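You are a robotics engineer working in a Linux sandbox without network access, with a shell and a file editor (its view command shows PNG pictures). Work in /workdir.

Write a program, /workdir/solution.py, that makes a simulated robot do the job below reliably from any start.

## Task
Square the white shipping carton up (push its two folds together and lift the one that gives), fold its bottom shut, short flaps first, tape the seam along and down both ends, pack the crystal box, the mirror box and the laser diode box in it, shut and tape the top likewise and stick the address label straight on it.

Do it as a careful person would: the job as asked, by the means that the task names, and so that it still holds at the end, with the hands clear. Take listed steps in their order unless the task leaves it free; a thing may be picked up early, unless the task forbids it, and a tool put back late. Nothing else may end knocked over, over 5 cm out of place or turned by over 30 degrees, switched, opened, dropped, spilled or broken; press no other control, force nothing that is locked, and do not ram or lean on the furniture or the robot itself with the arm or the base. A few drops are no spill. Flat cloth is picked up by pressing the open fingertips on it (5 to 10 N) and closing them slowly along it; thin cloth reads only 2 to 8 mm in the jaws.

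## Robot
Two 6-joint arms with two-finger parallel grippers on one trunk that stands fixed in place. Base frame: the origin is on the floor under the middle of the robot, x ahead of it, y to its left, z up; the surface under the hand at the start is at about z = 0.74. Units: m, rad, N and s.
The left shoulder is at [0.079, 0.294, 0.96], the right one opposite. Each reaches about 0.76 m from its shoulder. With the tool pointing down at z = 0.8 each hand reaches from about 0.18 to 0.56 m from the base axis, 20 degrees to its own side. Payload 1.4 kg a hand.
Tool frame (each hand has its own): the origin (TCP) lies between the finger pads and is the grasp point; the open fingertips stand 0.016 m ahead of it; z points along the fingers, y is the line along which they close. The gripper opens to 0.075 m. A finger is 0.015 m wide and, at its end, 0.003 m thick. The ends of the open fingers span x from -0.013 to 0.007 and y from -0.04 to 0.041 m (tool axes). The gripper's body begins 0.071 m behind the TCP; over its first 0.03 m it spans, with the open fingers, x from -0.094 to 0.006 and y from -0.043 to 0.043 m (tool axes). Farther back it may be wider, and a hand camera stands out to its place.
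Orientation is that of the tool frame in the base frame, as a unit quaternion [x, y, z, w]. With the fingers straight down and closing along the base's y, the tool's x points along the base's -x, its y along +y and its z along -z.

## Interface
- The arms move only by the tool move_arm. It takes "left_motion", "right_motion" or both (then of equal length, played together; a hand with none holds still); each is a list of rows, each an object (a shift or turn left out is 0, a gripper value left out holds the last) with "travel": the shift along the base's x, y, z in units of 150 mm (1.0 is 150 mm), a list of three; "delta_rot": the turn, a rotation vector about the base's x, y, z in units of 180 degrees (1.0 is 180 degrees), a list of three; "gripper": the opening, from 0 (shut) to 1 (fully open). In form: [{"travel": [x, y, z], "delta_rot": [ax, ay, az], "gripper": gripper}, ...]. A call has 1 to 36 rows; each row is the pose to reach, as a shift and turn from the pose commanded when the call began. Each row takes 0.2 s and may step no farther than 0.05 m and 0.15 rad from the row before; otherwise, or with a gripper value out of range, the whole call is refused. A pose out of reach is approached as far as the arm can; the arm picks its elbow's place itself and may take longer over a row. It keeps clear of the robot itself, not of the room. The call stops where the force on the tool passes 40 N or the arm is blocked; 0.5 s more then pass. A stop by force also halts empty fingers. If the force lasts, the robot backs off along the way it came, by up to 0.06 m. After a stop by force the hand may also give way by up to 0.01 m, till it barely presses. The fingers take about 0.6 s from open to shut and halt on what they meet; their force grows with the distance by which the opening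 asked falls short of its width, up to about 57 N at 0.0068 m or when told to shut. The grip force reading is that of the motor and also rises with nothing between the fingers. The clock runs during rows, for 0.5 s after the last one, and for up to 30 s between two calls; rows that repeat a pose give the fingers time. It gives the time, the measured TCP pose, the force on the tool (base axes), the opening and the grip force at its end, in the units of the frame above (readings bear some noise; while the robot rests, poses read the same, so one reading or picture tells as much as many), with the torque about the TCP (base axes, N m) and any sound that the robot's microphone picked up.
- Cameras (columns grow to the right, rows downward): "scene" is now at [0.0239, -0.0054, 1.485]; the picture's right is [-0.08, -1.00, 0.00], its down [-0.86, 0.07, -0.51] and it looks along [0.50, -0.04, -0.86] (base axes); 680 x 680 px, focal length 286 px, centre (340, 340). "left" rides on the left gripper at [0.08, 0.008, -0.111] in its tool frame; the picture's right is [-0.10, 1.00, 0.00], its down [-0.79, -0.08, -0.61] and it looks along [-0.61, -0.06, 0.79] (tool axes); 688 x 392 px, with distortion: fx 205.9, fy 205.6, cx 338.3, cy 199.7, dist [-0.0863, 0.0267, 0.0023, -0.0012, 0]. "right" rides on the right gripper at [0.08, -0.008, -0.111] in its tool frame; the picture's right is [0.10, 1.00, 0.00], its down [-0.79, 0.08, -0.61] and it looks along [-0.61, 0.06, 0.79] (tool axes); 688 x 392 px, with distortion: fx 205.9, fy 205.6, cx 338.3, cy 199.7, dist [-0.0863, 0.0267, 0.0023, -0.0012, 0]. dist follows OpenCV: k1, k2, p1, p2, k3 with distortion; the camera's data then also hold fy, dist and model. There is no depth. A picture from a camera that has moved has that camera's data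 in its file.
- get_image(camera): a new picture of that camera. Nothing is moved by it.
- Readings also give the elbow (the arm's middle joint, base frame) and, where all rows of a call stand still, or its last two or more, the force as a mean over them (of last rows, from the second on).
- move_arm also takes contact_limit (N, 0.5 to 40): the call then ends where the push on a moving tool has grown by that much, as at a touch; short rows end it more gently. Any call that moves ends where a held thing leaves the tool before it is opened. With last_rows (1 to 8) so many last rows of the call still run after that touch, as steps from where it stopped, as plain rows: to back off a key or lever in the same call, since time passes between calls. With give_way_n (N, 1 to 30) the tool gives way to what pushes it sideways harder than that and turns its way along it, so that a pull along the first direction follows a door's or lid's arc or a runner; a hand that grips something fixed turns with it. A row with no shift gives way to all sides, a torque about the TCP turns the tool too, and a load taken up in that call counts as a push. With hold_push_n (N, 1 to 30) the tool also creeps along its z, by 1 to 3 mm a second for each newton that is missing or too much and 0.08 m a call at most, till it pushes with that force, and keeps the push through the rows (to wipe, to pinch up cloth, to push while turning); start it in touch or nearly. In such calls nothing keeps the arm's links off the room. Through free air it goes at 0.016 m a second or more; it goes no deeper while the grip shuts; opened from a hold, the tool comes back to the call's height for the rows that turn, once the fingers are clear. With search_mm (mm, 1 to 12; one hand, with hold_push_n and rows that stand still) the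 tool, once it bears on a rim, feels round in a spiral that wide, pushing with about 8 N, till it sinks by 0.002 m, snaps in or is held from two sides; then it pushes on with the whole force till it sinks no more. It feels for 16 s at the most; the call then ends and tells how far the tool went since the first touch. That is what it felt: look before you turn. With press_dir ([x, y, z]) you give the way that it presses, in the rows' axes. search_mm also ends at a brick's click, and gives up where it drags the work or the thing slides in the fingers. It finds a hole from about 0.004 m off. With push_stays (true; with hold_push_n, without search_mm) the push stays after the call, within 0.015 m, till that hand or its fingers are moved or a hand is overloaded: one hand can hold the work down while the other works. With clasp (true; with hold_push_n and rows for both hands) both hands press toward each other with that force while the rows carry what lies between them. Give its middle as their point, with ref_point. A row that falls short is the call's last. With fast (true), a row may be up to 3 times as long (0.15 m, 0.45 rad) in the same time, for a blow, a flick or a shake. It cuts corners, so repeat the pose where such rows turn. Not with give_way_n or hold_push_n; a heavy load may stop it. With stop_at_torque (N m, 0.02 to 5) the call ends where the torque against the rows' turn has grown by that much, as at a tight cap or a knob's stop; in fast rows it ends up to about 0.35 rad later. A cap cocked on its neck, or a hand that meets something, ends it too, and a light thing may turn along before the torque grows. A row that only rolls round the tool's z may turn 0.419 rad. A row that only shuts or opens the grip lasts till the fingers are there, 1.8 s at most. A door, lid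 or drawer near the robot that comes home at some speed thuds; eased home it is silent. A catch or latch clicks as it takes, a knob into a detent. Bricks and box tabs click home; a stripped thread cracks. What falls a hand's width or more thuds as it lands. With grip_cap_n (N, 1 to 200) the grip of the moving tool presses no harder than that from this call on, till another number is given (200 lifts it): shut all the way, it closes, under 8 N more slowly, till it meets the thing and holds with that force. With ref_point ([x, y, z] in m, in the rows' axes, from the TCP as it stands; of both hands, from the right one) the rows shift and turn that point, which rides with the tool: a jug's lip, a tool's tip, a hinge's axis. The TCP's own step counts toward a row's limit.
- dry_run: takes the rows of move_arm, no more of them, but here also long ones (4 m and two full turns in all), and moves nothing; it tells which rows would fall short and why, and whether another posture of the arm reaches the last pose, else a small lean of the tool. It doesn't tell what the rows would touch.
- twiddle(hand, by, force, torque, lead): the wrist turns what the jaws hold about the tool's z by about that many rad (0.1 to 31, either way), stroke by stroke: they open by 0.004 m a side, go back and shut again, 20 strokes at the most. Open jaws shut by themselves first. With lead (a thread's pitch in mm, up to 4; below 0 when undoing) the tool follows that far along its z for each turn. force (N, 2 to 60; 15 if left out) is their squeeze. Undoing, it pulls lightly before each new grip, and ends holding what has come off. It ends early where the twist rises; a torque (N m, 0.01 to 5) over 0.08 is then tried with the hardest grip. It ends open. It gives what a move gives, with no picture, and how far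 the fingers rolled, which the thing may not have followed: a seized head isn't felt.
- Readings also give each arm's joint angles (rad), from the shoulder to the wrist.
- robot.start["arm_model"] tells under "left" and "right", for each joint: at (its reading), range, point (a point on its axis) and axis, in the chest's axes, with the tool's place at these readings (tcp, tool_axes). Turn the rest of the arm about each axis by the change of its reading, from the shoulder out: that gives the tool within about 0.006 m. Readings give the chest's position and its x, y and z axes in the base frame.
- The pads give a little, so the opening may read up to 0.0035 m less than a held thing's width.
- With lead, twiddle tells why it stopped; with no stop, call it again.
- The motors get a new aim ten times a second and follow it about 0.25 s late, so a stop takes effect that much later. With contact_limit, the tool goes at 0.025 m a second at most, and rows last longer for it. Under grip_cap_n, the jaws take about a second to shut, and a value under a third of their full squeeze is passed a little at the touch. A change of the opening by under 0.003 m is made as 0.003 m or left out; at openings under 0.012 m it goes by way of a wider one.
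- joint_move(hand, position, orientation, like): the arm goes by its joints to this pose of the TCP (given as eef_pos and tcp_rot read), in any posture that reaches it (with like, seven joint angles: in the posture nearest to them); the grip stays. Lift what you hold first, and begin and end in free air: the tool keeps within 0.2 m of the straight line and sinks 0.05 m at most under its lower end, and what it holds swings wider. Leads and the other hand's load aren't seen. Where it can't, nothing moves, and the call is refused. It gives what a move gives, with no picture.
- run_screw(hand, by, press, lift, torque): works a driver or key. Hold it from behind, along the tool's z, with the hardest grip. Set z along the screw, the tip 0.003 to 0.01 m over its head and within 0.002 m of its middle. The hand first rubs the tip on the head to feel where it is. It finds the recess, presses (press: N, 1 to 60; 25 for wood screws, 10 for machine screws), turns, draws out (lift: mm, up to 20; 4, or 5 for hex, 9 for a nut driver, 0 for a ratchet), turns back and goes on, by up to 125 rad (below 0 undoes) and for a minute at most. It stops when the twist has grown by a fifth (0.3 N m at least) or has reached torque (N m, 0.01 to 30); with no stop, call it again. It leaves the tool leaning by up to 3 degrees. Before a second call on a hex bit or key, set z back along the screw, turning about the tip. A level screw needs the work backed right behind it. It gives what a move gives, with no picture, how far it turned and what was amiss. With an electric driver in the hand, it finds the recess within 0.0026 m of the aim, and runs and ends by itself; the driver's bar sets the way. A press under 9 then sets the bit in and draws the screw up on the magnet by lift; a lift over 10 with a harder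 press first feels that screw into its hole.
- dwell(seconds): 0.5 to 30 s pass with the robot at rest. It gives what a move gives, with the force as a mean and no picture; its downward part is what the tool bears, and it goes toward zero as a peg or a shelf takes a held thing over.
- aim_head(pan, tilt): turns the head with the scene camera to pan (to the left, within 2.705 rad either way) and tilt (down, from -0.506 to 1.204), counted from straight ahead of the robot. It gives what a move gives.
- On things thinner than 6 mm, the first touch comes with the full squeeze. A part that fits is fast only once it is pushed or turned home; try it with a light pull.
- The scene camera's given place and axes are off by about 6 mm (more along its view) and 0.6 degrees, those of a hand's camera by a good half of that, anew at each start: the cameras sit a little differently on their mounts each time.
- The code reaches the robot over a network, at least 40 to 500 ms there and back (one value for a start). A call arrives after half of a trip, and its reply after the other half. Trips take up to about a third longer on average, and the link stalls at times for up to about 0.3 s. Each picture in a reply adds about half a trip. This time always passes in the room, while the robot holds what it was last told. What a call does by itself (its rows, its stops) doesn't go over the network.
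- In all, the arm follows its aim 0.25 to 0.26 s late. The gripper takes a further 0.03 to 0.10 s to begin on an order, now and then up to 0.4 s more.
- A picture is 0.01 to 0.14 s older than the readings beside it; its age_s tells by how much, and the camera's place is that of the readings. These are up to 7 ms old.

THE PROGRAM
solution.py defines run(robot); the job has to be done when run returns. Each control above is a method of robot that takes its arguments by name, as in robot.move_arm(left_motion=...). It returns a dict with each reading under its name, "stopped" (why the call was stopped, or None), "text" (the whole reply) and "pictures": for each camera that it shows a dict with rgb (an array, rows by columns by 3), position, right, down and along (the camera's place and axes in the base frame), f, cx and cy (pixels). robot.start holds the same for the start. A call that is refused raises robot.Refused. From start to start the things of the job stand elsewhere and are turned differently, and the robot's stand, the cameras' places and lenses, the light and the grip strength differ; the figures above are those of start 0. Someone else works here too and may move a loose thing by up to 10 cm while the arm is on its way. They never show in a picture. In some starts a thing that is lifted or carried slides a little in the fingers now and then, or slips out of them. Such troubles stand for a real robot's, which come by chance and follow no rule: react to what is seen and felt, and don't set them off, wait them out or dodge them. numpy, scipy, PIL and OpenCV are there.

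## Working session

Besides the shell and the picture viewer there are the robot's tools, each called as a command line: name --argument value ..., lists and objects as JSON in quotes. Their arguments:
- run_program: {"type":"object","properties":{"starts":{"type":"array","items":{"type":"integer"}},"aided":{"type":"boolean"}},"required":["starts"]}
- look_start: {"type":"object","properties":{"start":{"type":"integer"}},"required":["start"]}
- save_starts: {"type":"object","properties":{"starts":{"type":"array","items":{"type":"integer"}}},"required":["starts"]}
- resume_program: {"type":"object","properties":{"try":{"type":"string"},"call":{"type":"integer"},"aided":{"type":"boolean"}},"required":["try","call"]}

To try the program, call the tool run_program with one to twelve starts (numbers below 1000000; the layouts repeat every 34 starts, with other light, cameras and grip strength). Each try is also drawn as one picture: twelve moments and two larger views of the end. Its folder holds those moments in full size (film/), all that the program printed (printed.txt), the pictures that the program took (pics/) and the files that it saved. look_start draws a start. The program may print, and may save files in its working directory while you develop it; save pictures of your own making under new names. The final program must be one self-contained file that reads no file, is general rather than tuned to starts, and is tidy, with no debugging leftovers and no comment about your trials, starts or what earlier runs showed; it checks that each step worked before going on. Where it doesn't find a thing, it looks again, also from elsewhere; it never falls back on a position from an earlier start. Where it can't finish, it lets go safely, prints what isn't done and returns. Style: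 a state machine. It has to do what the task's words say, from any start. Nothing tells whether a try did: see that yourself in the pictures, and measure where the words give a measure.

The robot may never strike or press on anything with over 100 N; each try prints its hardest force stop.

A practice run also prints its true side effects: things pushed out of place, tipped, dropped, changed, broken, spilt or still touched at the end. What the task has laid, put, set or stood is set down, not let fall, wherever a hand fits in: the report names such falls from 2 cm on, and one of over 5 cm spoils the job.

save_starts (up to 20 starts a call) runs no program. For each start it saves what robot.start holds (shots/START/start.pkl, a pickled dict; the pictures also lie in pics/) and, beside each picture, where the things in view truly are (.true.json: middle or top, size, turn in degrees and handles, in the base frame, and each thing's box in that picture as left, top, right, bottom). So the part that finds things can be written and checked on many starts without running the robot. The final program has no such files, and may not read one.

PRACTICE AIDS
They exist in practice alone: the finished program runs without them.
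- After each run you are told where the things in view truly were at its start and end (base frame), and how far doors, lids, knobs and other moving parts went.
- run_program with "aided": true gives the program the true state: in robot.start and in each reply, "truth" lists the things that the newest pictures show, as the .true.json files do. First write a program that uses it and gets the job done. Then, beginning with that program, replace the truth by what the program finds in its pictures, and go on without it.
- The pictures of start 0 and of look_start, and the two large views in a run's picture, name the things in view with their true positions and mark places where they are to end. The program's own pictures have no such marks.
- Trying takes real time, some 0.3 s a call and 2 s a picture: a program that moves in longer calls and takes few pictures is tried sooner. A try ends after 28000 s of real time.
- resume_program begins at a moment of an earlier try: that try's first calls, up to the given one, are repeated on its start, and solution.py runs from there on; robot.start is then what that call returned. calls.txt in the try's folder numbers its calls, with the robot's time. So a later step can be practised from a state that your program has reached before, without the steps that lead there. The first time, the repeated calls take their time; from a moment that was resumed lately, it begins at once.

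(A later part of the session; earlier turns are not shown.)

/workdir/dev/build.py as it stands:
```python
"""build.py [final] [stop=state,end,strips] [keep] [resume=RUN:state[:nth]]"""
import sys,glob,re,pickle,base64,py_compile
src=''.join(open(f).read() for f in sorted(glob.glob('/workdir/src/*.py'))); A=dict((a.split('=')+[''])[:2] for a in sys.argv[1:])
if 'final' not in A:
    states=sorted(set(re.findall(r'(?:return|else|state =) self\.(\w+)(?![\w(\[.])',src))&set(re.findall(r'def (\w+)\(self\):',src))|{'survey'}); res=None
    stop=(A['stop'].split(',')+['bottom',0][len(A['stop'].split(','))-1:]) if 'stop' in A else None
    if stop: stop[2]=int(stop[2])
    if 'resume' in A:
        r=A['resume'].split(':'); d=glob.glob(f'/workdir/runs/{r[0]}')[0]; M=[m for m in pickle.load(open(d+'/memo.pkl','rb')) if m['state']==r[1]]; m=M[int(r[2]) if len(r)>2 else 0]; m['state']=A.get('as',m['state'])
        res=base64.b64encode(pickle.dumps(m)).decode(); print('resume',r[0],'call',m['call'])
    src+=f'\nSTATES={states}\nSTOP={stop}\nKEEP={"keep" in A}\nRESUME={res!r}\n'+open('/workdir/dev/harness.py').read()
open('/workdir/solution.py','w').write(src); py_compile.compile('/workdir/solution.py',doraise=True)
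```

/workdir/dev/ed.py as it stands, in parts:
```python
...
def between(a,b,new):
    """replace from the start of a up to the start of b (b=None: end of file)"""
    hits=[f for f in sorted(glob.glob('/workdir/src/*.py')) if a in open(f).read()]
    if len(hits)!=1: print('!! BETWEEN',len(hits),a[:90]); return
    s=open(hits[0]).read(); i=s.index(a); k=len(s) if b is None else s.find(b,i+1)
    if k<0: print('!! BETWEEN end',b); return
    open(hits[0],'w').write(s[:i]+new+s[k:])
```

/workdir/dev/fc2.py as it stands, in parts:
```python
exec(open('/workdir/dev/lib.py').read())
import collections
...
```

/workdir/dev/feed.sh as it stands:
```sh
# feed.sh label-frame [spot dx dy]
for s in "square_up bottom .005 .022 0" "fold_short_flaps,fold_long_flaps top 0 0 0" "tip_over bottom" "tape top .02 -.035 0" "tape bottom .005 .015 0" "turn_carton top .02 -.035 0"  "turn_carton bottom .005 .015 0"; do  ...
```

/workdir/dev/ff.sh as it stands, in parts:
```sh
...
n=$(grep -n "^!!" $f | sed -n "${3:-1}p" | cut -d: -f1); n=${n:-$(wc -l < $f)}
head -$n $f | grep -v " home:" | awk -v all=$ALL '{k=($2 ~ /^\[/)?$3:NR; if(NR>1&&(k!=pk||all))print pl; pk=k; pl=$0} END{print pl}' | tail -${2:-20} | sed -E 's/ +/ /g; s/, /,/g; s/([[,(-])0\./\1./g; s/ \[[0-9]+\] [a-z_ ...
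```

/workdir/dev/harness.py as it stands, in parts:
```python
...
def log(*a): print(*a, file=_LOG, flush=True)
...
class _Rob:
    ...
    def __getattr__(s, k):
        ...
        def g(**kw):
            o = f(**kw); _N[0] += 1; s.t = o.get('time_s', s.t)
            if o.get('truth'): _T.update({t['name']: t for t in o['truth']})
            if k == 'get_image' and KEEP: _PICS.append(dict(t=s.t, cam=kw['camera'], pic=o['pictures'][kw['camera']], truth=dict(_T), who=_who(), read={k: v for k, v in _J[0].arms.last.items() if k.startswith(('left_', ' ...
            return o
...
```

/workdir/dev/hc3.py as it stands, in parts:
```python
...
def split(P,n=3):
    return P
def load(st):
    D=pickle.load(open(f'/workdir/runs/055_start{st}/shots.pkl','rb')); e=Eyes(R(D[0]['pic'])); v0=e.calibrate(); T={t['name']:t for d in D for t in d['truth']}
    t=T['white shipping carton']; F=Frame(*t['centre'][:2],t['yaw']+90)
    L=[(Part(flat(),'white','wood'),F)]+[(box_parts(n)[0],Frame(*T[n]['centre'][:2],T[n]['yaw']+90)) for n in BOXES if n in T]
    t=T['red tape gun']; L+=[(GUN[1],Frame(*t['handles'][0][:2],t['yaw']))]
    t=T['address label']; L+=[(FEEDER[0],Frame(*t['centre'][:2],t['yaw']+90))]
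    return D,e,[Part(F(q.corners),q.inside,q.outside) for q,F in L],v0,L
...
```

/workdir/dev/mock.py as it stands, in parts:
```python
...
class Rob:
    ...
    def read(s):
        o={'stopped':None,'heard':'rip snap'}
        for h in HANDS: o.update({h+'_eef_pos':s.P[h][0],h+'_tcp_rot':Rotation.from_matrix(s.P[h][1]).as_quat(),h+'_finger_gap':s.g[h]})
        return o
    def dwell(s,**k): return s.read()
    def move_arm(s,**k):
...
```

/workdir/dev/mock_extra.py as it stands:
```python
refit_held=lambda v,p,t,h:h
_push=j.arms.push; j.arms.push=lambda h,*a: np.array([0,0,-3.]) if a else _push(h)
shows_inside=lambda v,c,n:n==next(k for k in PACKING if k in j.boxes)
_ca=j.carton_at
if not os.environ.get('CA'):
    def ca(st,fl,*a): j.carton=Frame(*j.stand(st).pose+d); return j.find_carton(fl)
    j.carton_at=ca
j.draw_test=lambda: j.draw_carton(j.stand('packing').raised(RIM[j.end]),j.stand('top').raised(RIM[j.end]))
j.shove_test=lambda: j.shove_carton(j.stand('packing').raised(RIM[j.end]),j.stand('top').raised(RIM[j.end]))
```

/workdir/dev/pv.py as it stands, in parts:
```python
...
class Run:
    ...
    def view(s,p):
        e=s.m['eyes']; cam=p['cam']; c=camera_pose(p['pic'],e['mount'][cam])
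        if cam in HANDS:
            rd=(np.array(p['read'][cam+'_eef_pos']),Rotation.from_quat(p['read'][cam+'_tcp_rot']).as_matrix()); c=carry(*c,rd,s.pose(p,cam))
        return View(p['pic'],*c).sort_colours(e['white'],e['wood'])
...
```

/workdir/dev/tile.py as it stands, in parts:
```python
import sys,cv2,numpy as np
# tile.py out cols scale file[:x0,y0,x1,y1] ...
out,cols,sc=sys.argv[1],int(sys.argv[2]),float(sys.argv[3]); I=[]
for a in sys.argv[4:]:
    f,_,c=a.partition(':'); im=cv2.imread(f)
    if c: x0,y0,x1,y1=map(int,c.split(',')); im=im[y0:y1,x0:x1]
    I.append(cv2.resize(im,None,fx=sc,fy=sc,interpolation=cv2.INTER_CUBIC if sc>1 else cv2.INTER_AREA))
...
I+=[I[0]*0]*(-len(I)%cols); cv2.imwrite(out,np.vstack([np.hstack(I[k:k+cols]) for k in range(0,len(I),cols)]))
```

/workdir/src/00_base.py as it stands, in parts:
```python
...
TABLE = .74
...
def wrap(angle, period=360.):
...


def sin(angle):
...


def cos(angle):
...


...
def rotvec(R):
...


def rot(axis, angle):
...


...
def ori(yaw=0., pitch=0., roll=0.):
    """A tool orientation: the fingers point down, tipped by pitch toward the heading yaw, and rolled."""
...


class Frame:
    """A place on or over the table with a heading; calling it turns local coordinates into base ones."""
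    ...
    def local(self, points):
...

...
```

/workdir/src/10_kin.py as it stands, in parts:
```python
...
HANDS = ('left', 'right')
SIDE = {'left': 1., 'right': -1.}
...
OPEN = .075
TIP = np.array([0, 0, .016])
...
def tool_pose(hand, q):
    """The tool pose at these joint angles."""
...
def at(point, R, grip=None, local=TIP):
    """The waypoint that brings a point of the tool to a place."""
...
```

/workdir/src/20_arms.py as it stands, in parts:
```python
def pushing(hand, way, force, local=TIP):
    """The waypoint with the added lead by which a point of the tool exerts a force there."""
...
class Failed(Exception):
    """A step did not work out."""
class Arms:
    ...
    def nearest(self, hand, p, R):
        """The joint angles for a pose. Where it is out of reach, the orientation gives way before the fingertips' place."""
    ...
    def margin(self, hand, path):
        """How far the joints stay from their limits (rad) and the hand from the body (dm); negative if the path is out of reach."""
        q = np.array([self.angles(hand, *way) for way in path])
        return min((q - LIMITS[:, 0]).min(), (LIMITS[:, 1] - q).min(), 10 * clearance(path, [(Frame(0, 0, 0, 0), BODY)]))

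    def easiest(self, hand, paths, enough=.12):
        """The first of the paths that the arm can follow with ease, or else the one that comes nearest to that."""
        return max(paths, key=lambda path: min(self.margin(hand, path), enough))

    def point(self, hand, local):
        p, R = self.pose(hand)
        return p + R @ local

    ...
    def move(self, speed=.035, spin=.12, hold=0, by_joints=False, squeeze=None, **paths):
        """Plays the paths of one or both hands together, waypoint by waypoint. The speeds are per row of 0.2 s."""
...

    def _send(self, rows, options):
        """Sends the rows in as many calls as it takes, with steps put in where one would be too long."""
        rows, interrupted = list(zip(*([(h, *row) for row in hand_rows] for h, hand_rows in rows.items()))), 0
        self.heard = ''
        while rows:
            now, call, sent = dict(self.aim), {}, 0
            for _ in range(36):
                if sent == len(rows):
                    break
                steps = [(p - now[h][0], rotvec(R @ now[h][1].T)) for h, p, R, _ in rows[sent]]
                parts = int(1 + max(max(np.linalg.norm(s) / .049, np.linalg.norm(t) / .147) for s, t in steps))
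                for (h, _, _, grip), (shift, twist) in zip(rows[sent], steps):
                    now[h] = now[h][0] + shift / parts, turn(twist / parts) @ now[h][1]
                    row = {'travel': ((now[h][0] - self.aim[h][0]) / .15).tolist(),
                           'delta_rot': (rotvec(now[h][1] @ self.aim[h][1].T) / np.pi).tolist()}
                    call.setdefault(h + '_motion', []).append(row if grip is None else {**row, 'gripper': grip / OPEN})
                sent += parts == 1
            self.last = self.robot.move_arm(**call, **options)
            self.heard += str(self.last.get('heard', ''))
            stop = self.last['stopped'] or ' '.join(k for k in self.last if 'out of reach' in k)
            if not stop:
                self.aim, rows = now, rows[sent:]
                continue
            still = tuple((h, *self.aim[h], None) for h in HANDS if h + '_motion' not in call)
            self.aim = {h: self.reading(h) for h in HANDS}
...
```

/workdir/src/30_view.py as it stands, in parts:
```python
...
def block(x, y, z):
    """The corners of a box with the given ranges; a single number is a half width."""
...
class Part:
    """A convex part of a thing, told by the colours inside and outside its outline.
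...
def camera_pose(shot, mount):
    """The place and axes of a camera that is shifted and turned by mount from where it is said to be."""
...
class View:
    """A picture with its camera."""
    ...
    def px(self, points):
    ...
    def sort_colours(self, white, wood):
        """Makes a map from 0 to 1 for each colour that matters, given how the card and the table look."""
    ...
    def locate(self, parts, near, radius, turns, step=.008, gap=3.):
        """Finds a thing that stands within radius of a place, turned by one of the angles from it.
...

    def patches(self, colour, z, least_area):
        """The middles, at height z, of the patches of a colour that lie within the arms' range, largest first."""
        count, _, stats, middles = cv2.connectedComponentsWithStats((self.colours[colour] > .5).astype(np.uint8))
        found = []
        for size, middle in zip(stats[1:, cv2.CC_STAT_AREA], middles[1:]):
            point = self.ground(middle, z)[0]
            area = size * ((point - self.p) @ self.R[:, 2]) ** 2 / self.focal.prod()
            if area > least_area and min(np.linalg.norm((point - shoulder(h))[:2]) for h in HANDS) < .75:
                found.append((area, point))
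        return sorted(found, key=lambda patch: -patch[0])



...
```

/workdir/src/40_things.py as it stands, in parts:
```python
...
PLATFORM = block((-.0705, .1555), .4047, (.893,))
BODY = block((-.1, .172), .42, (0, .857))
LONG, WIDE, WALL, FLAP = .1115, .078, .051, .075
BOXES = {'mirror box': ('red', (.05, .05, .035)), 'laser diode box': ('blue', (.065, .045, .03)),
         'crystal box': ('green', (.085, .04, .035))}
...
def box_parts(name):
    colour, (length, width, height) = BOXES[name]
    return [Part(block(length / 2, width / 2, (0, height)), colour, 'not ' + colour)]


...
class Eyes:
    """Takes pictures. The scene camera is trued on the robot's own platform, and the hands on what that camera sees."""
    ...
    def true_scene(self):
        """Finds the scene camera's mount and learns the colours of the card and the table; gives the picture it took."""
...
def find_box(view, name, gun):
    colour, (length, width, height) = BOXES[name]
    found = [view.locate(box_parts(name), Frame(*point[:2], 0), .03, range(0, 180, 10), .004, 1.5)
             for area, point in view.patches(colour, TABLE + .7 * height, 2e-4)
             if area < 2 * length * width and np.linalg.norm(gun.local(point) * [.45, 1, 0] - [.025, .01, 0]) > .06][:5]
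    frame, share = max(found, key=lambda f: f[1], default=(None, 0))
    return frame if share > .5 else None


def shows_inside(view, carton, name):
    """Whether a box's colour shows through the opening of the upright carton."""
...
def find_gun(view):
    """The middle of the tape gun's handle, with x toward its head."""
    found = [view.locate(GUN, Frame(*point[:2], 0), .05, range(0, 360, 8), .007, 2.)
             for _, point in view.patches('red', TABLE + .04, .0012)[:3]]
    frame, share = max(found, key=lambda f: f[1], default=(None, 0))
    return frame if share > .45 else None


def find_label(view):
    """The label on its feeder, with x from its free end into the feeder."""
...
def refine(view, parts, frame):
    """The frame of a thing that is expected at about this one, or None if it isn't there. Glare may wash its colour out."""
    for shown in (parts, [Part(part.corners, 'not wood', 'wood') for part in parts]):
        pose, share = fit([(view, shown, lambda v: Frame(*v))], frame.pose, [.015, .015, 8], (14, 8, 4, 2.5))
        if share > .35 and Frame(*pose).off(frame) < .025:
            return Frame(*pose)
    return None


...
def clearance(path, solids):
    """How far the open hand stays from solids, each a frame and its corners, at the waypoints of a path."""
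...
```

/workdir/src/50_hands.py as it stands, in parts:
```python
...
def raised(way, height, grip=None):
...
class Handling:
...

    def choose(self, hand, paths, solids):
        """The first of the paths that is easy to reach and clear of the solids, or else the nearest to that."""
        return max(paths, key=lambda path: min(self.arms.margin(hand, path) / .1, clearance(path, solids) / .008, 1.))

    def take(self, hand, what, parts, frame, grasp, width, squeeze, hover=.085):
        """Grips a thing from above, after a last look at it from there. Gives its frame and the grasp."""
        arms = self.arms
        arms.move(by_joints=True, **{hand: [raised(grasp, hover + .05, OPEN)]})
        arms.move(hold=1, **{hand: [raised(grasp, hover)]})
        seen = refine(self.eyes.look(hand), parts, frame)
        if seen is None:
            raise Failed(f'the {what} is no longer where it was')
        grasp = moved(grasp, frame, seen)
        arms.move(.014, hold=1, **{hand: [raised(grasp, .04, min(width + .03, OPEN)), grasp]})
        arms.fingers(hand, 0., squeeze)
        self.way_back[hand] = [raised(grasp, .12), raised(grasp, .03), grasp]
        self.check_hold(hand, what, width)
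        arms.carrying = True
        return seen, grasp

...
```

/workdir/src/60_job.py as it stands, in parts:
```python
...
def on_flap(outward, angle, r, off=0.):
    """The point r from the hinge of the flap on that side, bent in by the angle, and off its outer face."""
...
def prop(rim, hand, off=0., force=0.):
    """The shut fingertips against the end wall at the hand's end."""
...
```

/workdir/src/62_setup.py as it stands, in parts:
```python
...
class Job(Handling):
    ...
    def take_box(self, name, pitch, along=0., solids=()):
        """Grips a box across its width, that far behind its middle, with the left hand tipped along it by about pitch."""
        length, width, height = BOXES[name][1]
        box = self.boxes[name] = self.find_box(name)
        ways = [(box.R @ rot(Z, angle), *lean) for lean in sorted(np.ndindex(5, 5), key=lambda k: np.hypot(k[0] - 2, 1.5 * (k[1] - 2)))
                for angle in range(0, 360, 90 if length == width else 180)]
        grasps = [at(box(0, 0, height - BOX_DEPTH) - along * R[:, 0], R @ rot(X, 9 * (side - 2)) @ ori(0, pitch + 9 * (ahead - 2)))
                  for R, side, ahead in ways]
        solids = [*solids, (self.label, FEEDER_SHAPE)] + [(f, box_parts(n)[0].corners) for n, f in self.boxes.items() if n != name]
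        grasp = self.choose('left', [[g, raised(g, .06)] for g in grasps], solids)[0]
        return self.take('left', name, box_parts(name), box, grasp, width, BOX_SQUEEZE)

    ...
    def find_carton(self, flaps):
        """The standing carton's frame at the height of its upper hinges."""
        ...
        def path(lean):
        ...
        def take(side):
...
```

```bash
cd /workdir; grep -n "find_box laser\|refine\|^!!" runs/105_start48/log.txt | head -14 | cut -c1-110; ls runs/105_start48/pics/*.png | xargs -n1 basename | head -48 | tr '\n' ' '; grep -n -B6 -A22 "^!! pack" runs/105_start92/log.txt | grep "find_box\|refine\|take:" | cut -c1-100;  ls runs/105_start92/pics/*left.png | xargs -n1 basename | tr '\n' ' '
```

```text
7:  ? find_box laser diode box None T(0.347,-0.098,12.0)
9:  ? find_box laser diode box None T(0.347,-0.098,12.0)
10:  ? find_box laser diode box None T(0.347,-0.098,12.0)
13:  ? find_box laser diode box None T(0.347,-0.098,12.0)
14:  ? find_box laser diode box None T(0.347,-0.098,12.0)
16:!! survey Failed('the laser diode box is not to be seen')
31:  ? find_box laser diode box (0.227,0.036,72.2) T(0.347,-0.098,12.0)
50:  ? refine (0.382,0.076,27.0) T(0.347,-0.098,12.0)
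61:  ? find_box laser diode box (0.227,0.036,72.0) T(0.347,-0.098,12.0)
64:  ? refine None T(0.347,-0.098,12.0)
65:!! make_room Failed('the laser diode box is no longer where it was')
75:  ? find_box laser diode box (0.227,0.036,72.2) T(0.347,-0.098,12.0)
78:  ? refine (0.223,0.036,65.8) T(0.347,-0.098,12.0)
80:!! make_room Failed('the arm was stopped (left hand out of reach, approached as far as the arm can)')
000_left.png 000_right.png 000_scene.png 003_scene.png 004_scene.png 005_scene.png 006_scene.png 007_scene.png 008_scene.png 010_scene.png 011_left.png 014_scene.png 015_left.png 029_scene.png 030_scene.png 031_scene.png 032_scene.png 033_scene.png 034_scene.png 035_scene.png 037_left.png 040_left.png 042_left.png 045_left.png 047_left.png 051_right.png 054_right.png 056_right.png 059_right.png 061_right.png 064_scene.png 065_scene.png 066_scene.png 069_left.png 081_scene.png 082_scene.png 083_scene.png 087_left.png 098_scene.png 099_scene.png 102_left.png 115_scene.png 116_scene.png 119_left.png 130_scene.png 131_scene.png 132_scene.png 133_scene.png 491-  ? find_box laser diode box (0.470,-0.751,89.2) T(0.237,-0.073,181.0)
492-  421 [824] take:823<take_box:1004 l e[-124,310,7] a75 F[-30,78,7] g75 m-273   | C[0.313, -0.072
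493-  422 [825] take:824<take_box:1004 l e[-125,313,23] a73 F[-46,118,16] g75 m-269   | C[0.313, -0.
494-  ? refine None T(0.237,-0.073,181.0)
511-  ? find_box laser diode box (0.228,0.180,62.2) T(0.237,-0.073,181.0)
512-  440 [855] take:823<take_box:1004 l e[1,-1,-2] a1 F[0,1,1] g75 m22   | C[0.313, -0.072, 0.792] 
513-  441 [856] take:824<take_box:1004 l e[2,-1,1] a1 F[0,0,-1] g75 m13   | C[0.313, -0.072, 0.792] 
514-  ? refine (0.229,0.186,61.8) T(0.237,-0.073,181.0)
515-  443 [859] take:829<take_box:1004 l e[2,-2,-1] a0 F[0,1,1] g75 m9   | C[0.313, -0.072, 0.792] y
516-  444 [862] take:830<take_box:1004 l e[1,-2,-2] a1 F[0,1,2] g46 m9   | C[0.313, -0.072, 0.792] y
000_left.png 012_left.png 015_left.png 017_left.png 020_left.png 022_left.png 407_left.png 421_left.png 429_left.png 443_left.png 460_left.png 471_left.png 479_left.png 493_left.png 725_left.png xargs: basename: terminated by signal 13
```

```bash
cd /workdir; P=runs/105_start48/pics; Q=runs/105_start92/pics; f=$(ls $Q/45[0-9]_scene.png | tail -1); echo $f; python3 dev/tile.py /tmp/a.png 2 1 $P/008_scene.png:100,230,620,490 $f:100,230,620,490 $P/011_left.png:84,60,604,392 $P/087_left.png:84,0,604,332
```

```text
runs/105_start92/pics/457_scene.png
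```

View /tmp/a.png

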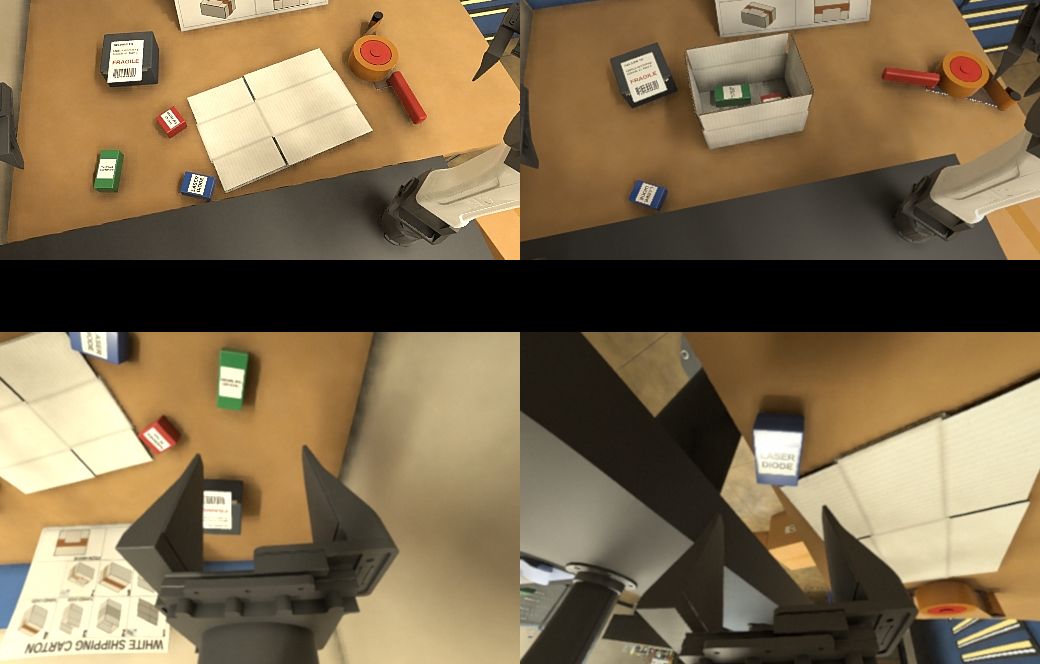

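```bash
cd /workdir; cat dev/lib.py | head -40; cat runs/105_start48/pics/008_scene.json | head -c 600; ls runs/105_start48/pics | grep -c true
```

```text
import glob,sys,pickle
exec(''.join(open(f).read() for f in sorted(glob.glob('/workdir/src/[0-5]*.py'))))
log=lambda *a:None
def views(run,cam='scene'):
    d=sorted(glob.glob(f'/workdir/runs/{run}'))[-1]; M=pickle.load(open(d+'/memo.pkl','rb'))[-1]; E=M['eyes']
    for i,p in enumerate(pickle.load(open(d+'/pics.pkl','rb'))):
        if p['cam']!=cam or p['who'].startswith('survey') or '<survey' in p['who']: continue
        P,R=camera_pose(p['pic'],E['mount'][cam])
        if cam!='scene':
            rd=np.array(p['read'][cam+'_eef_pos']),Rotation.from_quat(p['read'][cam+'_tcp_rot']).as_matrix(); e=M['arms']['error'][cam]
            a,b=tool_pose(cam,joints(cam,*rd)+e[:6]); p['tool']=(a+e[6:],b); P,R=carry(P,R,rd,p['tool'])
        yield i,View(p['pic'],P,R).sort_colours(E['white'],E['wood']),p
{"position": [0.0184, -0.0131, 1.4808], "right": [-0.2, -0.9798, 0.0], "down": [-0.8737, 0.1783, -0.4526], "along": [0.4435, -0.0905, -0.8917], "f": 345.3, "cx": 340.0, "cy": 340.0, "age_s": 0.081}0
```

```bash
cd /workdir; cat >> dev/lib.py <<'EOF'
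import json,re
def run_view(run,name):
    """a scene picture of a run, from its pics folder"""
    d=sorted(glob.glob(f'/workdir/runs/{run}'))[-1]; E=pickle.load(open(d+'/memo.pkl','rb'))[-1]['eyes']
    shot=json.load(open(f'{d}/pics/{name}.json')); shot['rgb']=cv2.imread(f'{d}/pics/{name}.png')[...,::-1]
    return View(shot,*camera_pose(shot,E['mount'][name.split('_')[1]])).sort_colours(E['white'],E['wood'])
def job_of(run,k=1):
    d=sorted(glob.glob(f'/workdir/runs/{run}'))[-1]; return pickle.load(open(d+'/memo.pkl','rb'))[k]['job']
EOF
cat > /tmp/b.py <<'EOF'
exec(open('/workdir/dev/lib.py').read())
I=[]
for run,name in (('105_start48','008_scene'),('105_start92','457_scene'),('105_start92','006_scene')):
    v=run_view(run,name); print(run,name)
    for area,p in v.patches('blue',TABLE+.02,5e-5)[:7]:
        f,s=v.locate(box_parts('laser diode box'),Frame(*p[:2],0),.03,range(0,180,10),.004,1.5); print('  ',round(area*1e4,1),np.round(p[:2],3),np.round(f.pose,3),round(s,2))
    c=v.px(np.array([.227,.036 if '48' in run else .18,.76])).astype(int); sl=np.s_[c[1]-25:c[1]+25,c[0]-25:c[0]+25]
    I.append(np.vstack([v.rgb[sl][...,::-1],np.repeat(v.colours['blue'][sl][...,None]*255,3,2)]))
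cv2.imwrite('/tmp/a.png',cv2.resize(np.hstack(I),None,fx=5,fy=5,interpolation=cv2.INTER_NEAREST))
EOF
python3 /tmp/b.py
```

```text
105_start48 008_scene
   27.5 [ 0.5  -0.78] [  0.533  -0.785 180.853] 0.42
   16.0 [0.223 0.037] [2.270e-01 3.600e-02 7.212e+01] 0.54
105_start92 457_scene
   40.8 [ 0.471 -0.753] [ 0.47  -0.751 89.708] 0.75
   19.2 [ 0.53  -0.783] [ 0.564 -0.802 90.405] 0.54
   9.8 [0.217 0.157] [ 0.229  0.179 60.557] 0.68
   6.0 [0.242 0.204] [ 0.228  0.179 62.552] 0.64
105_start92 006_scene
   9.7 [0.217 0.157] [ 0.229  0.179 60.497] 0.64
   8.6 [ 0.531 -0.739] [ 0.563 -0.75  92.736] 0.62
   7.7 [ 0.469 -0.776] [ 0.5   -0.771 51.131] 0.25
   5.9 [0.241 0.204] [ 0.228  0.179 62.484] 0.64
   4.3 [ 0.484 -0.714] [ 0.513 -0.739 90.429] 0.38[ WARN:0@0.925] global loadsave.cpp:1063 imwrite_ Unsupported depth image for selected encoder is fallbacked to CV_8U.
```

View /tmp/a.png

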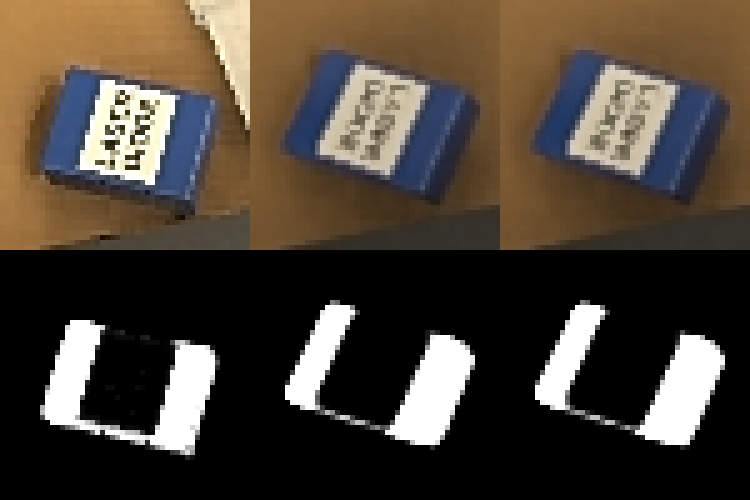

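```bash
cd /workdir; python3 - <<'EOF'
import sys; sys.path.insert(0,'dev'); from ed import *
sub('''    return [Part(block(length / 2, width / 2, (0, height)), colour, 'not ' + colour)]''',
'''    corners = block(length / 2, width / 2, (0, height))
    return [Part(corners, colour, 'not ' + colour), Part(corners, 'not wood', 'wood')]''')
sub('''             for area, point in view.patches(colour, TABLE + .7 * height, 2e-4)
''','''             for area, point in view.patches(colour, TABLE + .7 * height, 2e-4, ['left'])
''')
sub('''    def patches(self, colour, z, least_area):
        """The middles, at height z, of the patches of a colour that lie within the arms' range, largest first."""''',
'''    def patches(self, colour, z, least_area, hands=HANDS):
        """The middles, at height z, of the patches of a colour that lie within range of the hands, largest first."""''')
sub("for h in HANDS) < .75:","for h in hands) < .75:")
sub('''    return frame if share > .5 else None


def shows_inside''','''    return frame if share > .45 else None


def shows_inside''')
sub('''[Part(part.corners, 'not wood', 'wood') for part in parts]):''','''[Part(part.corners, 'not wood', 'any') for part in parts]):''')
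# ranking with a dry run
between('''    def easiest(self''','''    def point(self''','''    def easiest(self, hand, paths, solids=()):
        """The first of the paths that is easy to reach and clear of the solids, or else the one that comes nearest to that."""
        ranked = sorted(paths, key=lambda path: -min(self.margin(hand, path) / .11, clearance(path, solids) / .008, 1.))
        if self.margin(hand, ranked[0]) < -.35:
            raise Failed(f'the {hand} hand cannot reach there')
        return next((path for path in ranked[:12] if self._passes_body(hand, path)), ranked[0])

    def _passes_body(self, hand, path):
        """Where a path comes near the robot's body, asks the robot whether there is room to spare."""
        if clearance(path, BODY) > .04:
            return True
        poses = [tool_pose(hand, self.nearest(hand, p - .005 * X - .003 * Z, R)) for p, R, *_ in sorted(path, key=lambda way: -way[0][2])]
        return not any('fall short' in key for key in self.robot.dry_run(**{hand + '_motion': [self._row(hand, *pose, OPEN) for pose in poses]}))

''')
sub("10 * clearance(path, [(Frame(0, 0, 0, 0), BODY)]))","10 * clearance(path, BODY))")
sub("BODY = block((-.1, .172), .42, (0, .857))","BODY = [(Frame(0, 0, 0, 0), block((-.1, .172), .42, (0, .857)))]")
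sub('''                    row = {'travel': ((now[h][0] - self.aim[h][0]) / .15).tolist(),
                           'delta_rot': (rotvec(now[h][1] @ self.aim[h][1].T) / np.pi).tolist()}
                    call.setdefault(h + '_motion', []).append(row if grip is None else {**row, 'gripper': grip / OPEN})
''','''                    call.setdefault(h + '_motion', []).append(self._row(h, *now[h], grip))
''')
sub('''    def _send(self, rows''','''    def _row(self, hand, p, R, grip):
        row = {'travel': ((p - self.aim[hand][0]) / .15).tolist(), 'delta_rot': (rotvec(R @ self.aim[hand][1].T) / np.pi).tolist()}
        return row if grip is None else {**row, 'gripper': grip / OPEN}

    def _send(self, rows''')
between('''    def choose(self''','''    def take(self''','')
sub("self.choose('left', [[g, raised(g, .06)] for g in grasps], solids)[0]","self.arms.easiest('left', [[g, raised(g, .06)] for g in grasps], solids)[0]")
s=open('dev/mock.py').read(); s=s.replace("    def dwell(s","    def dry_run(s,**k): return {}\n    def dwell(s"); open('dev/mock.py','w').write(s)
s=open('dev/harness.py').read(); s=s.replace("            if o.get('truth')","            if k == 'dry_run': log('   dry', [str(v)[:90] for kk, v in o.items() if 'short' in kk])\n            if o.get('truth')"); open('dev/harness.py','w').write(s)
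EOF
cat > dev/fb.py <<'EOF'
exec(open('/workdir/dev/lib.py').read())
def truth(n):
    T={}
    for f in glob.glob(f'/workdir/shots/{n%34}/pics/*.true.json'):
        d=json.load(open(f)); d=d if isinstance(d,list) else d.get('things',d)
        for t in d: T[t['name']]=t
    return T
def test(tag,v,T):
    gun=find_gun(v) or Frame(.4,-.45,0); o=[]
    for name in BOXES:
        if name not in T: continue
        colour,(l,w,h)=BOXES[name]; c=np.array(T[name]['centre'])
        found=[v.locate(box_parts(name),Frame(*p[:2],0),.03,range(0,180,10),.004,1.5) for a,p in v.patches(colour,TABLE+.7*h,2e-4,['left']) if a<2*l*w and np.linalg.norm(gun.local(p)*[.45,1,0]-[.025,.01,0])>.06][:5]
        good=[(s,np.linalg.norm((f.p-c)[:2])*1e3,wrap(f.yaw-T[name]['yaw'],90)) for f,s in found if np.linalg.norm((f.p-c)[:2])<.02]; bad=[s for f,s in found if np.linalg.norm((f.p-c)[:2])>=.02]
        g=max(good,default=(0,0,0)); b=max(bad,default=0)
        if g[0]<.6 or b>.3 or g[1]>7 or abs(g[2])>5: o.append(f'{name[0]} good {g[0]:.2f} {g[1]:.0f}mm {g[2]:.0f}d bad {b:.2f}')
    if o: print(tag,*o,sep=' | ')
for d in sorted(glob.glob('/workdir/runs/10[25]_*')+glob.glob('/workdir/runs/09[346]_*')):
    try: v=run_view(d.split('/')[-1],'006_scene')
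    except Exception as e: continue
    test(d.split('/')[-1],v,truth(int(d.split('start')[1])))
class R:
    def __init__(s,st): s.st=st
    def get_image(s,camera): return s.st
for n in range(34):
    st=pickle.load(open(f'/workdir/shots/{n}/start.pkl','rb')); e=Eyes(R(st),None); test(n,e.true_scene(),truth(n))
EOF
time python3 dev/fb.py
```

```text
102_start35 | m good 0.65 2mm -5d bad 0.00
105_start48 | l good 0.54 0mm 1d bad 0.00
1 | m good 0.31 6mm -2d bad 0.00
2 | m good 0.52 3mm -1d bad 0.00 | c good 0.00 0mm 0d bad 0.00
3 | l good 0.54 4mm -1d bad 0.00 | c good 0.60 2mm 6d bad 0.00
4 | l good 0.46 3mm -1d bad 0.00
7 | m good 0.46 2mm -0d bad 0.00 | l good 0.42 1mm -1d bad 0.00
10 | c good 0.54 2mm 1d bad 0.00
13 | m good 0.52 2mm 0d bad 0.00
16 | m good 0.00 0mm 0d bad 0.00 | l good 0.56 4mm -1d bad 0.00
18 | c good 0.35 19mm -15d bad 0.00
20 | l good 0.58 1mm 1d bad 0.00
25 | l good 0.52 3mm 0d bad 0.00
26 | c good 0.21 13mm -36d bad 0.00
27 | c good 0.54 2mm -1d bad 0.00
28 | m good 0.31 6mm -0d bad 0.00
29 | m good 0.23 8mm 3d bad 0.00
31 | m good 0.81 8mm 2d bad 0.00
33 | l good 0.00 0mm 0d bad 0.00
real	0m25.651s
user	0m25.596s
sys	0m0.272s
```

```bash
cd /workdir; cat > src/68_exp.py <<'EOF'

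    def exp(self):
        arms, rim = self.arms, self.find_carton('up')
        def pk(yaw, ln, angle, off=0., force=0.):
            hand = 'left'
            s, tilt, lean = SIDE[hand], np.interp(angle, (0, 45, 97), (48, 33, 15)), ln
            R = rim.R @ rot(Y, -lean) @ ori(yaw, tilt, -90 * s)
            tip = TIP + .022 * np.sign(R[:, 1] @ rim.R[:, 1] * s) * Y
            way = at(rim(on_flap(s * Y, angle, .056, off + .001) - .004 * X), R, .044, tip)
            return pushing(hand, way, force * rim.R @ [0, -s * cos(angle + 6), -sin(angle + 6)], tip)
        arms.move(by_joints=True, left=[pk(-90, 3, 0, .05)], right=[prop(rim, 'right', .05)])
        for yaw, ln in ((-91, 3), (-95, 0), (-100, -3), (-88, 3), (-86, 3)):
            log('variant', yaw, ln)
            arms.move(.015, left=[pk(yaw, ln, 0, .004)], right=[prop(rim, 'right', .002)])
            for angle, force in ((6, 1.8), (12, 3.8), (12, 3.8)):
                arms.move(.006, .06, left=[pk(yaw, ln, angle, 0, force)], right=[prop(rim, 'right', 0, force * cos(angle + 6))])
            arms.move(.015, left=[pk(yaw, ln, 0, .006)], right=[prop(rim, 'right', .002)])
            if 180 - _T['white shipping carton back wall']['now'] < 75: break
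EOF
python3 dev/build.py resume=105_start74:fold_short_flaps as=exp
```

```text
resume 105_start74 call 121
```

resume_program --try "105_start74" --call 121 --aided true

```text
start 74: the program ran to its end; ended at 251 s after 7 calls; force stops 0; side effects: none; picture: runs/107_start74/film.png
truly, at the start (base frame, m): crystal box middle [0.383, 0.244, 0.757], turned 105.0 degrees; white shipping carton inside top [0.448, -0.06, 0.818], turned -97.0 degrees; mirror box middle [0.393, 0.116, 0.757], turned -168.0 degrees; laser diode box middle [0.306, 0.132, 0.755], turned -134.0 degrees; address label middle [0.58, 0.163, 0.815], turned -103.0 degrees; white shipping carton front bottom flap middle [0.405, -0.054, 0.742], turned to 0.0 degrees (shut 90.0, open 0.0); white shipping carton left bottom flap middle [0.413, -0.02, 0.748], turned to 0.0 degrees (shut 90.0, open 0.0); white shipping carton back bottom flap middle [0.386, -0.203, 0.751], turned to 0.0 degrees (shut 90.0, open 0.0); white shipping carton left wall middle [0.497, -0.031, 0.748], turned to 2.0 degrees (shut 90.0, open 0.0); white shipping carton back wall middle [0.474, -0.214, 0.751], turned to 178.0 degrees (shut 90.0, open 0.0); white shipping carton left top flap middle [0.581, -0.041, 0.748], turned to 0.0 degrees (shut 90.0, open 0.0); white shipping carton front top flap middle [0.581, -0.077, 0.742], turned to 0.0 degrees (shut 90.0, open 0.0); label feeder middle [0.605, 0.157, 0.777], turned -103.0 degrees; white shipping carton back top flap middle [0.562, -0.225, 0.751], turned to 0.0 degrees (shut 90.0, open 0.0)
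truly, at the end (base frame, m): white shipping carton middle [0.304, -0.078, 0.866], turned -73.0 degrees; crystal box middle [0.383, 0.244, 0.757], turned 105.0 degrees; white shipping carton inside top [0.378, -0.055, 0.911], turned -73.0 degrees; mirror box middle [0.482, 0.358, 0.757], turned -172.0 degrees; laser diode box middle [0.323, 0.338, 0.755], turned -81.0 degrees; address label middle [0.58, 0.163, 0.815], turned -103.0 degrees; white shipping carton right wall middle [0.414, -0.188, 0.866], turned to 69.8 degrees (shut 90.0, open 0.0); white shipping carton right bottom flap middle [0.413, -0.188, 0.951], turned to 0.8 degrees (shut 90.0, open 0.0); white shipping carton left bottom flap middle [0.349, 0.025, 0.951], turned to 1.4 degrees (shut 90.0, open 0.0); white shipping carton right top flap middle [0.413, -0.188, 0.782], turned to 0.0 degrees (shut 90.0, open 0.0); white shipping carton back wall middle [0.458, -0.085, 0.866], turned to 110.2 degrees (shut 90.0, open 0.0); white shipping carton back bottom flap middle [0.457, -0.085, 0.955], turned to 1.1 degrees (shut 90.0, open 0.0); white shipping carton left wall middle [0.349, 0.026, 0.866], turned to 69.8 degrees (shut 90.0, open 0.0); white shipping carton front bottom flap middle [0.304, -0.078, 0.955], turned to -0.1 degrees (shut 90.0, open 0.0); white shipping carton back top flap middle [0.458, -0.085, 0.778], turned to -0.0 degrees (shut 90.0, open 0.0); white shipping carton front top flap middle [0.305, -0.078, 0.778], turned to 1.2 degrees (shut 90.0, open 0.0)
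truly, parts that move: white shipping carton front bottom flap turns from 90 (shut) to 0 (open) degrees: 0 at the start, -0.1 to 1.3 on the way, -0.1 at the end; white shipping carton left bottom flap turns from 90 (shut) to 0 (open) degrees: 0 at the start, -0.5 to 8.1 on the way, 1.4 at the end; white shipping carton back bottom flap turns from 90 (shut) to 0 (open) degrees: 0 at the start, -21 to 11.5 on the way, 1.1 at the end; white shipping carton left wall turns from 90 (shut) to 0 (open) degrees: 2 at the start, 2 to 135 on the way, 69.8 at the end; white shipping carton back wall turns from 90 (shut) to 0 (open) degrees: 178 at the start, 45 to 178 on the way, 110.2 at the end; white shipping carton left top flap turns from 90 (shut) to 0 (open) degrees: 0 at the start, 0 to 2.2 on the way, 1.3 at the end; white shipping carton front top flap turns from 90 (shut) to 0 (open) degrees: 0 at the start, 0 to 5.3 on the way, 1.2 at the end; white shipping carton back top flap turns from 90 (shut) to 0 (open) degrees: 0 at the start, 0 to 0 on the way, -0 at the end
The job is at its end.
```

```bash
cd /workdir; cat runs/107*/log.txt | sed -E 's/ +/ /g; s/, /,/g; s/([[,(-])0\./\1./g; s/ \[[0-9]+\] [a-z_]+:[0-9]+//; s/ a[0-4] / /g; s/ m[2-9][0-9]//g; s/ t90//' | cut -c1-130
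```

```text
 ? find_carton 0.175 up True ('(.410,-.079,.7)',85.0) T(.408,-.075,1.0)
 123 l e[0,1,-1] F[0,0,0] g44 r e[-1,-1,2] F[0,1,-1] g0 | C[.332,-.076,.866] y-89 w85
variant -91 3
 124 l e[-2,1,1] F[0,-1,0] g44 r e[1,-1,-2] F[0,0,0] g0 | C[.332,-.075,.866] y-89 w85
 125 l e[-1,1,1] F[0,-2,-1] g44 r e[-1,-1,0] F[0,2,0] g0 | C[.332,-.074,.866] y-89 w85 leb=5
 126 l e[0,-4,3] F[0,-3,-1] g44 r e[-1,2,2] F[0,3,0] g0 | C[.309,-.077,.866] y-76 w73 leb=8
 127 l e[0,-4,3] F[0,-3,-1] g44 r e[-2,2,2] F[0,3,0] g0 | C[.306,-.078,.866] y-74 w71 leb=6
 128 l e[0,-1,-3] F[0,1,1] g44 r e[-1,0,0] F[0,0,0] g0 | C[.304,-.078,.866] y-73 w70
END C[.304,-.078,.866] y-73 w70 {'left': [.5,1.6,.2,-.8,-1.3,-.2,.7,2.1,8.0],'right': [-.8,-.6,2.3,1.4,1.8,.9,18.2,-2.9,-.1]}
```

```bash
cd /workdir; cat > src/68_exp.py <<'EOF'

    def exp(self):
        arms, rim = self.arms, self.find_carton('up')
        def pk(yaw, tilt, off=0., force=0., x=0.):
            hand, s = 'left', 1
            R = rim.R @ ori(yaw, tilt, -90 * s)
            tip = TIP + .022 * np.sign(R[:, 1] @ Z * -1) * Y
            way = at(rim(on_flap(s * Y, 3, .056, off + .001) + x * X), R, .044, tip)
            return pushing(hand, way, force * rim.R @ [0, -1, -.1], tip)
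        st = lambda: (_T['white shipping carton']['centre'][0], 180 - _T['white shipping carton back wall']['now'], _T['white shipping carton left bottom flap']['now'])
        arms.move(by_joints=True, left=[pk(-90, 48, .05)], right=[prop(rim, 'right', .05)])
        for tilt in (48, 30, 65, 80):
            for yaw in (-75, -86, -95, -108):
                arms.move(.015, left=[pk(yaw, tilt, .008)], right=[prop(rim, 'right', .002)])
                arms.move(.006, .06, hold=1, left=[pk(yaw, tilt, 0, 2.)], right=[prop(rim, 'right', 0, 2.)])
                a = st(); x0 = arms.point('left', TIP)[0]
                arms.move(.004, .06, hold=1, left=[pk(yaw, tilt, 0, 2., .016)])
                b = st(); x1 = arms.point('left', TIP)[0]
                arms.move(.004, .06, hold=1, left=[pk(yaw, tilt, 0, 2., -.004)])
                c = st()
                log('variant', tilt, yaw, 'hand', round((x1 - x0) * 1e3), 'C', np.round(np.array([b[0] - a[0], c[0] - a[0]]) * 2e3), 'w', np.round([a[1], b[1], c[1]], 1), 'flap', a[2], b[2])
                arms.move(.015, left=[pk(yaw, tilt, .008)], right=[prop(rim, 'right', .002)])
                if c[1] < 75: return
EOF
python3 dev/build.py resume=105_start74:fold_short_flaps as=exp
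```

```text
resume 105_start74 call 121
```

resume_program --try "105_start74" --call 121 --aided true

```text
start 74: the program ran to its end; ended at 276 s after 22 calls; force stops 0; side effects: none; picture: runs/108_start74/film.png
truly, at the start (base frame, m): crystal box middle [0.383, 0.244, 0.757], turned 105.0 degrees; white shipping carton inside top [0.448, -0.06, 0.818], turned -97.0 degrees; mirror box middle [0.393, 0.116, 0.757], turned -168.0 degrees; laser diode box middle [0.306, 0.132, 0.755], turned -134.0 degrees; address label middle [0.58, 0.163, 0.815], turned -103.0 degrees; white shipping carton front bottom flap middle [0.405, -0.054, 0.742], turned to 0.0 degrees (shut 90.0, open 0.0); white shipping carton left bottom flap middle [0.413, -0.02, 0.748], turned to 0.0 degrees (shut 90.0, open 0.0); white shipping carton back bottom flap middle [0.386, -0.203, 0.751], turned to 0.0 degrees (shut 90.0, open 0.0); white shipping carton left wall middle [0.497, -0.031, 0.748], turned to 2.0 degrees (shut 90.0, open 0.0); white shipping carton back wall middle [0.474, -0.214, 0.751], turned to 178.0 degrees (shut 90.0, open 0.0); white shipping carton left top flap middle [0.581, -0.041, 0.748], turned to 0.0 degrees (shut 90.0, open 0.0); white shipping carton front top flap middle [0.581, -0.077, 0.742], turned to 0.0 degrees (shut 90.0, open 0.0); label feeder middle [0.605, 0.157, 0.777], turned -103.0 degrees; white shipping carton back top flap middle [0.562, -0.225, 0.751], turned to 0.0 degrees (shut 90.0, open 0.0)
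truly, at the end (base frame, m): white shipping carton middle [0.312, -0.073, 0.866], turned -77.0 degrees; crystal box middle [0.383, 0.244, 0.757], turned 105.0 degrees; white shipping carton inside top [0.387, -0.056, 0.911], turned -77.0 degrees; mirror box middle [0.482, 0.358, 0.757], turned -172.0 degrees; laser diode box middle [0.323, 0.338, 0.755], turned -81.0 degrees; address label middle [0.58, 0.163, 0.815], turned -103.0 degrees; white shipping carton right bottom flap middle [0.413, -0.187, 0.951], turned to 0.8 degrees (shut 90.0, open 0.0); white shipping carton right wall middle [0.413, -0.188, 0.866], turned to 72.0 degrees (shut 90.0, open 0.0); white shipping carton left bottom flap middle [0.364, 0.029, 0.951], turned to 1.5 degrees (shut 90.0, open 0.0); white shipping carton right top flap middle [0.413, -0.188, 0.782], turned to 0.0 degrees (shut 90.0, open 0.0); white shipping carton left wall middle [0.364, 0.03, 0.866], turned to 72.0 degrees (shut 90.0, open 0.0); white shipping carton back wall middle [0.465, -0.085, 0.866], turned to 108.0 degrees (shut 90.0, open 0.0); white shipping carton back bottom flap middle [0.464, -0.085, 0.955], turned to 1.1 degrees (shut 90.0, open 0.0); white shipping carton front bottom flap middle [0.313, -0.073, 0.955], turned to 1.2 degrees (shut 90.0, open 0.0); white shipping carton back top flap middle [0.465, -0.085, 0.778], turned to -0.0 degrees (shut 90.0, open 0.0); white shipping carton front top flap middle [0.313, -0.073, 0.778], turned to 1.1 degrees (shut 90.0, open 0.0)
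truly, parts that move: white shipping carton front bottom flap turns from 90 (shut) to 0 (open) degrees: 0 at the start, 0 to 1.2 on the way, 1.2 at the end; white shipping carton left bottom flap turns from 90 (shut) to 0 (open) degrees: 0 at the start, -0.5 to 7.5 on the way, 1.5 at the end; white shipping carton back bottom flap turns from 90 (shut) to 0 (open) degrees: 0 at the start, 0 to 1.1 on the way, 1.1 at the end; white shipping carton left wall turns from 90 (shut) to 0 (open) degrees: 2 at the start, 2 to 84.8 on the way, 72 at the end; white shipping carton back wall turns from 90 (shut) to 0 (open) degrees: 178 at the start, 95.2 to 178 on the way, 108 at the end; white shipping carton left top flap turns from 90 (shut) to 0 (open) degrees: 0 at the start, 0 to 1.3 on the way, 1.3 at the end; white shipping carton front top flap turns from 90 (shut) to 0 (open) degrees: 0 at the start, 0 to 1.5 on the way, 1.1 at the end; white shipping carton back top flap turns from 90 (shut) to 0 (open) degrees: 0 at the start, 0 to 0 on the way, -0 at the end
The job is at its end.
```

```bash
cd /workdir; grep -h "^variant\|Error" runs/108*/log.txt
```

```text
variant 48 -75 hand 16 C [  0. -10.] w [84.8 84.7 82.7] flap 6.0 7.5
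variant 48 -86 hand 14 C [-14. -18.] w [82.6 78.7 78. ] flap 4.4 5.8
variant 48 -95 hand 14 C [-4. -4.] w [77.8 75.4 75.3] flap 3.2 4.0
variant 48 -108 hand 14 C [-6. -6.] w [75.1 72.  72. ] flap 3.2 3.5
```

```bash
cd /workdir; sed -i 's/for tilt in (48, 30, 65, 80):/for tilt in (20, 30, 80, 65, 38):/; s/for yaw in (-75, -86, -95, -108):/for yaw in (-86, -98):/; s/0, 2\.\([,)]\)/0, 1.6\1/g; s/if c\[1\] < 75/if c[1] < 70/' src/68_exp.py; python3 dev/build.py resume=105_start74:fold_short_flaps as=exp
```

```text
resume 105_start74 call 121
```

resume_program --try "105_start74" --call 121 --aided true

```text
start 74: the program ran to its end; ended at 324 s after 52 calls; force stops 0; side effects: none; picture: runs/109_start74/film.png
truly, at the start (base frame, m): crystal box middle [0.383, 0.244, 0.757], turned 105.0 degrees; white shipping carton inside top [0.448, -0.06, 0.818], turned -97.0 degrees; mirror box middle [0.393, 0.116, 0.757], turned -168.0 degrees; laser diode box middle [0.306, 0.132, 0.755], turned -134.0 degrees; address label middle [0.58, 0.163, 0.815], turned -103.0 degrees; white shipping carton front bottom flap middle [0.405, -0.054, 0.742], turned to 0.0 degrees (shut 90.0, open 0.0); white shipping carton left bottom flap middle [0.413, -0.02, 0.748], turned to 0.0 degrees (shut 90.0, open 0.0); white shipping carton back bottom flap middle [0.386, -0.203, 0.751], turned to 0.0 degrees (shut 90.0, open 0.0); white shipping carton left wall middle [0.497, -0.031, 0.748], turned to 2.0 degrees (shut 90.0, open 0.0); white shipping carton back wall middle [0.474, -0.214, 0.751], turned to 178.0 degrees (shut 90.0, open 0.0); white shipping carton left top flap middle [0.581, -0.041, 0.748], turned to 0.0 degrees (shut 90.0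, open 0.0); white shipping carton front top flap middle [0.581, -0.077, 0.742], turned to 0.0 degrees (shut 90.0, open 0.0); label feeder middle [0.605, 0.157, 0.777], turned -103.0 degrees; white shipping carton back top flap middle [0.562, -0.225, 0.751], turned to 0.0 degrees (shut 90.0, open 0.0)
truly, at the end (base frame, m): white shipping carton middle [0.345, -0.075, 0.866], turned -79.0 degrees; crystal box middle [0.383, 0.244, 0.757], turned 105.0 degrees; white shipping carton inside top [0.421, -0.06, 0.911], turned -79.0 degrees; mirror box middle [0.482, 0.358, 0.757], turned -172.0 degrees; laser diode box middle [0.323, 0.338, 0.755], turned -81.0 degrees; address label middle [0.58, 0.163, 0.815], turned -103.0 degrees; white shipping carton left bottom flap middle [0.401, 0.028, 0.951], turned to 1.5 degrees (shut 90.0, open 0.0); white shipping carton right wall middle [0.443, -0.19, 0.866], turned to 74.0 degrees (shut 90.0, open 0.0); white shipping carton right bottom flap middle [0.443, -0.19, 0.951], turned to 0.8 degrees (shut 90.0, open 0.0); white shipping carton front bottom flap middle [0.346, -0.075, 0.955], turned to 1.1 degrees (shut 90.0, open 0.0); white shipping carton left wall middle [0.401, 0.029, 0.866], turned to 74.0 degrees (shut 90.0, open 0.0); white shipping carton right top flap middle [0.443, -0.19, 0.782], turned to 0.0 degrees (shut 90.0, open 0.0); white shipping carton back wall middle [0.498, -0.086, 0.866], turned to 106.0 degrees (shut 90.0, open 0.0); white shipping carton back bottom flap middle [0.498, -0.087, 0.955], turned to 1.1 degrees (shut 90.0, open 0.0); white shipping carton front top flap middle [0.346, -0.075, 0.778], turned to 1.0 degrees (shut 90.0, open 0.0); white shipping carton back top flap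 middle [0.498, -0.086, 0.778], turned to 0.0 degrees (shut 90.0, open 0.0)
truly, parts that move: white shipping carton front bottom flap turns from 90 (shut) to 0 (open) degrees: 0 at the start, 0 to 1.2 on the way, 1.1 at the end; white shipping carton left bottom flap turns from 90 (shut) to 0 (open) degrees: 0 at the start, -0.5 to 6.8 on the way, 1.5 at the end; white shipping carton back bottom flap turns from 90 (shut) to 0 (open) degrees: 0 at the start, 0 to 1.1 on the way, 1.1 at the end; white shipping carton left wall turns from 90 (shut) to 0 (open) degrees: 2 at the start, 2 to 86.2 on the way, 74 at the end; white shipping carton back wall turns from 90 (shut) to 0 (open) degrees: 178 at the start, 93.8 to 178 on the way, 106 at the end; white shipping carton left top flap turns from 90 (shut) to 0 (open) degrees: 0 at the start, 0 to 1.3 on the way, 1.3 at the end; white shipping carton front top flap turns from 90 (shut) to 0 (open) degrees: 0 at the start, 0 to 1.5 on the way, 1 at the end; white shipping carton back top flap turns from 90 (shut) to 0 (open) degrees: 0 at the start, 0 to 0 on the way, 0 at the end
The job is at its end.
```

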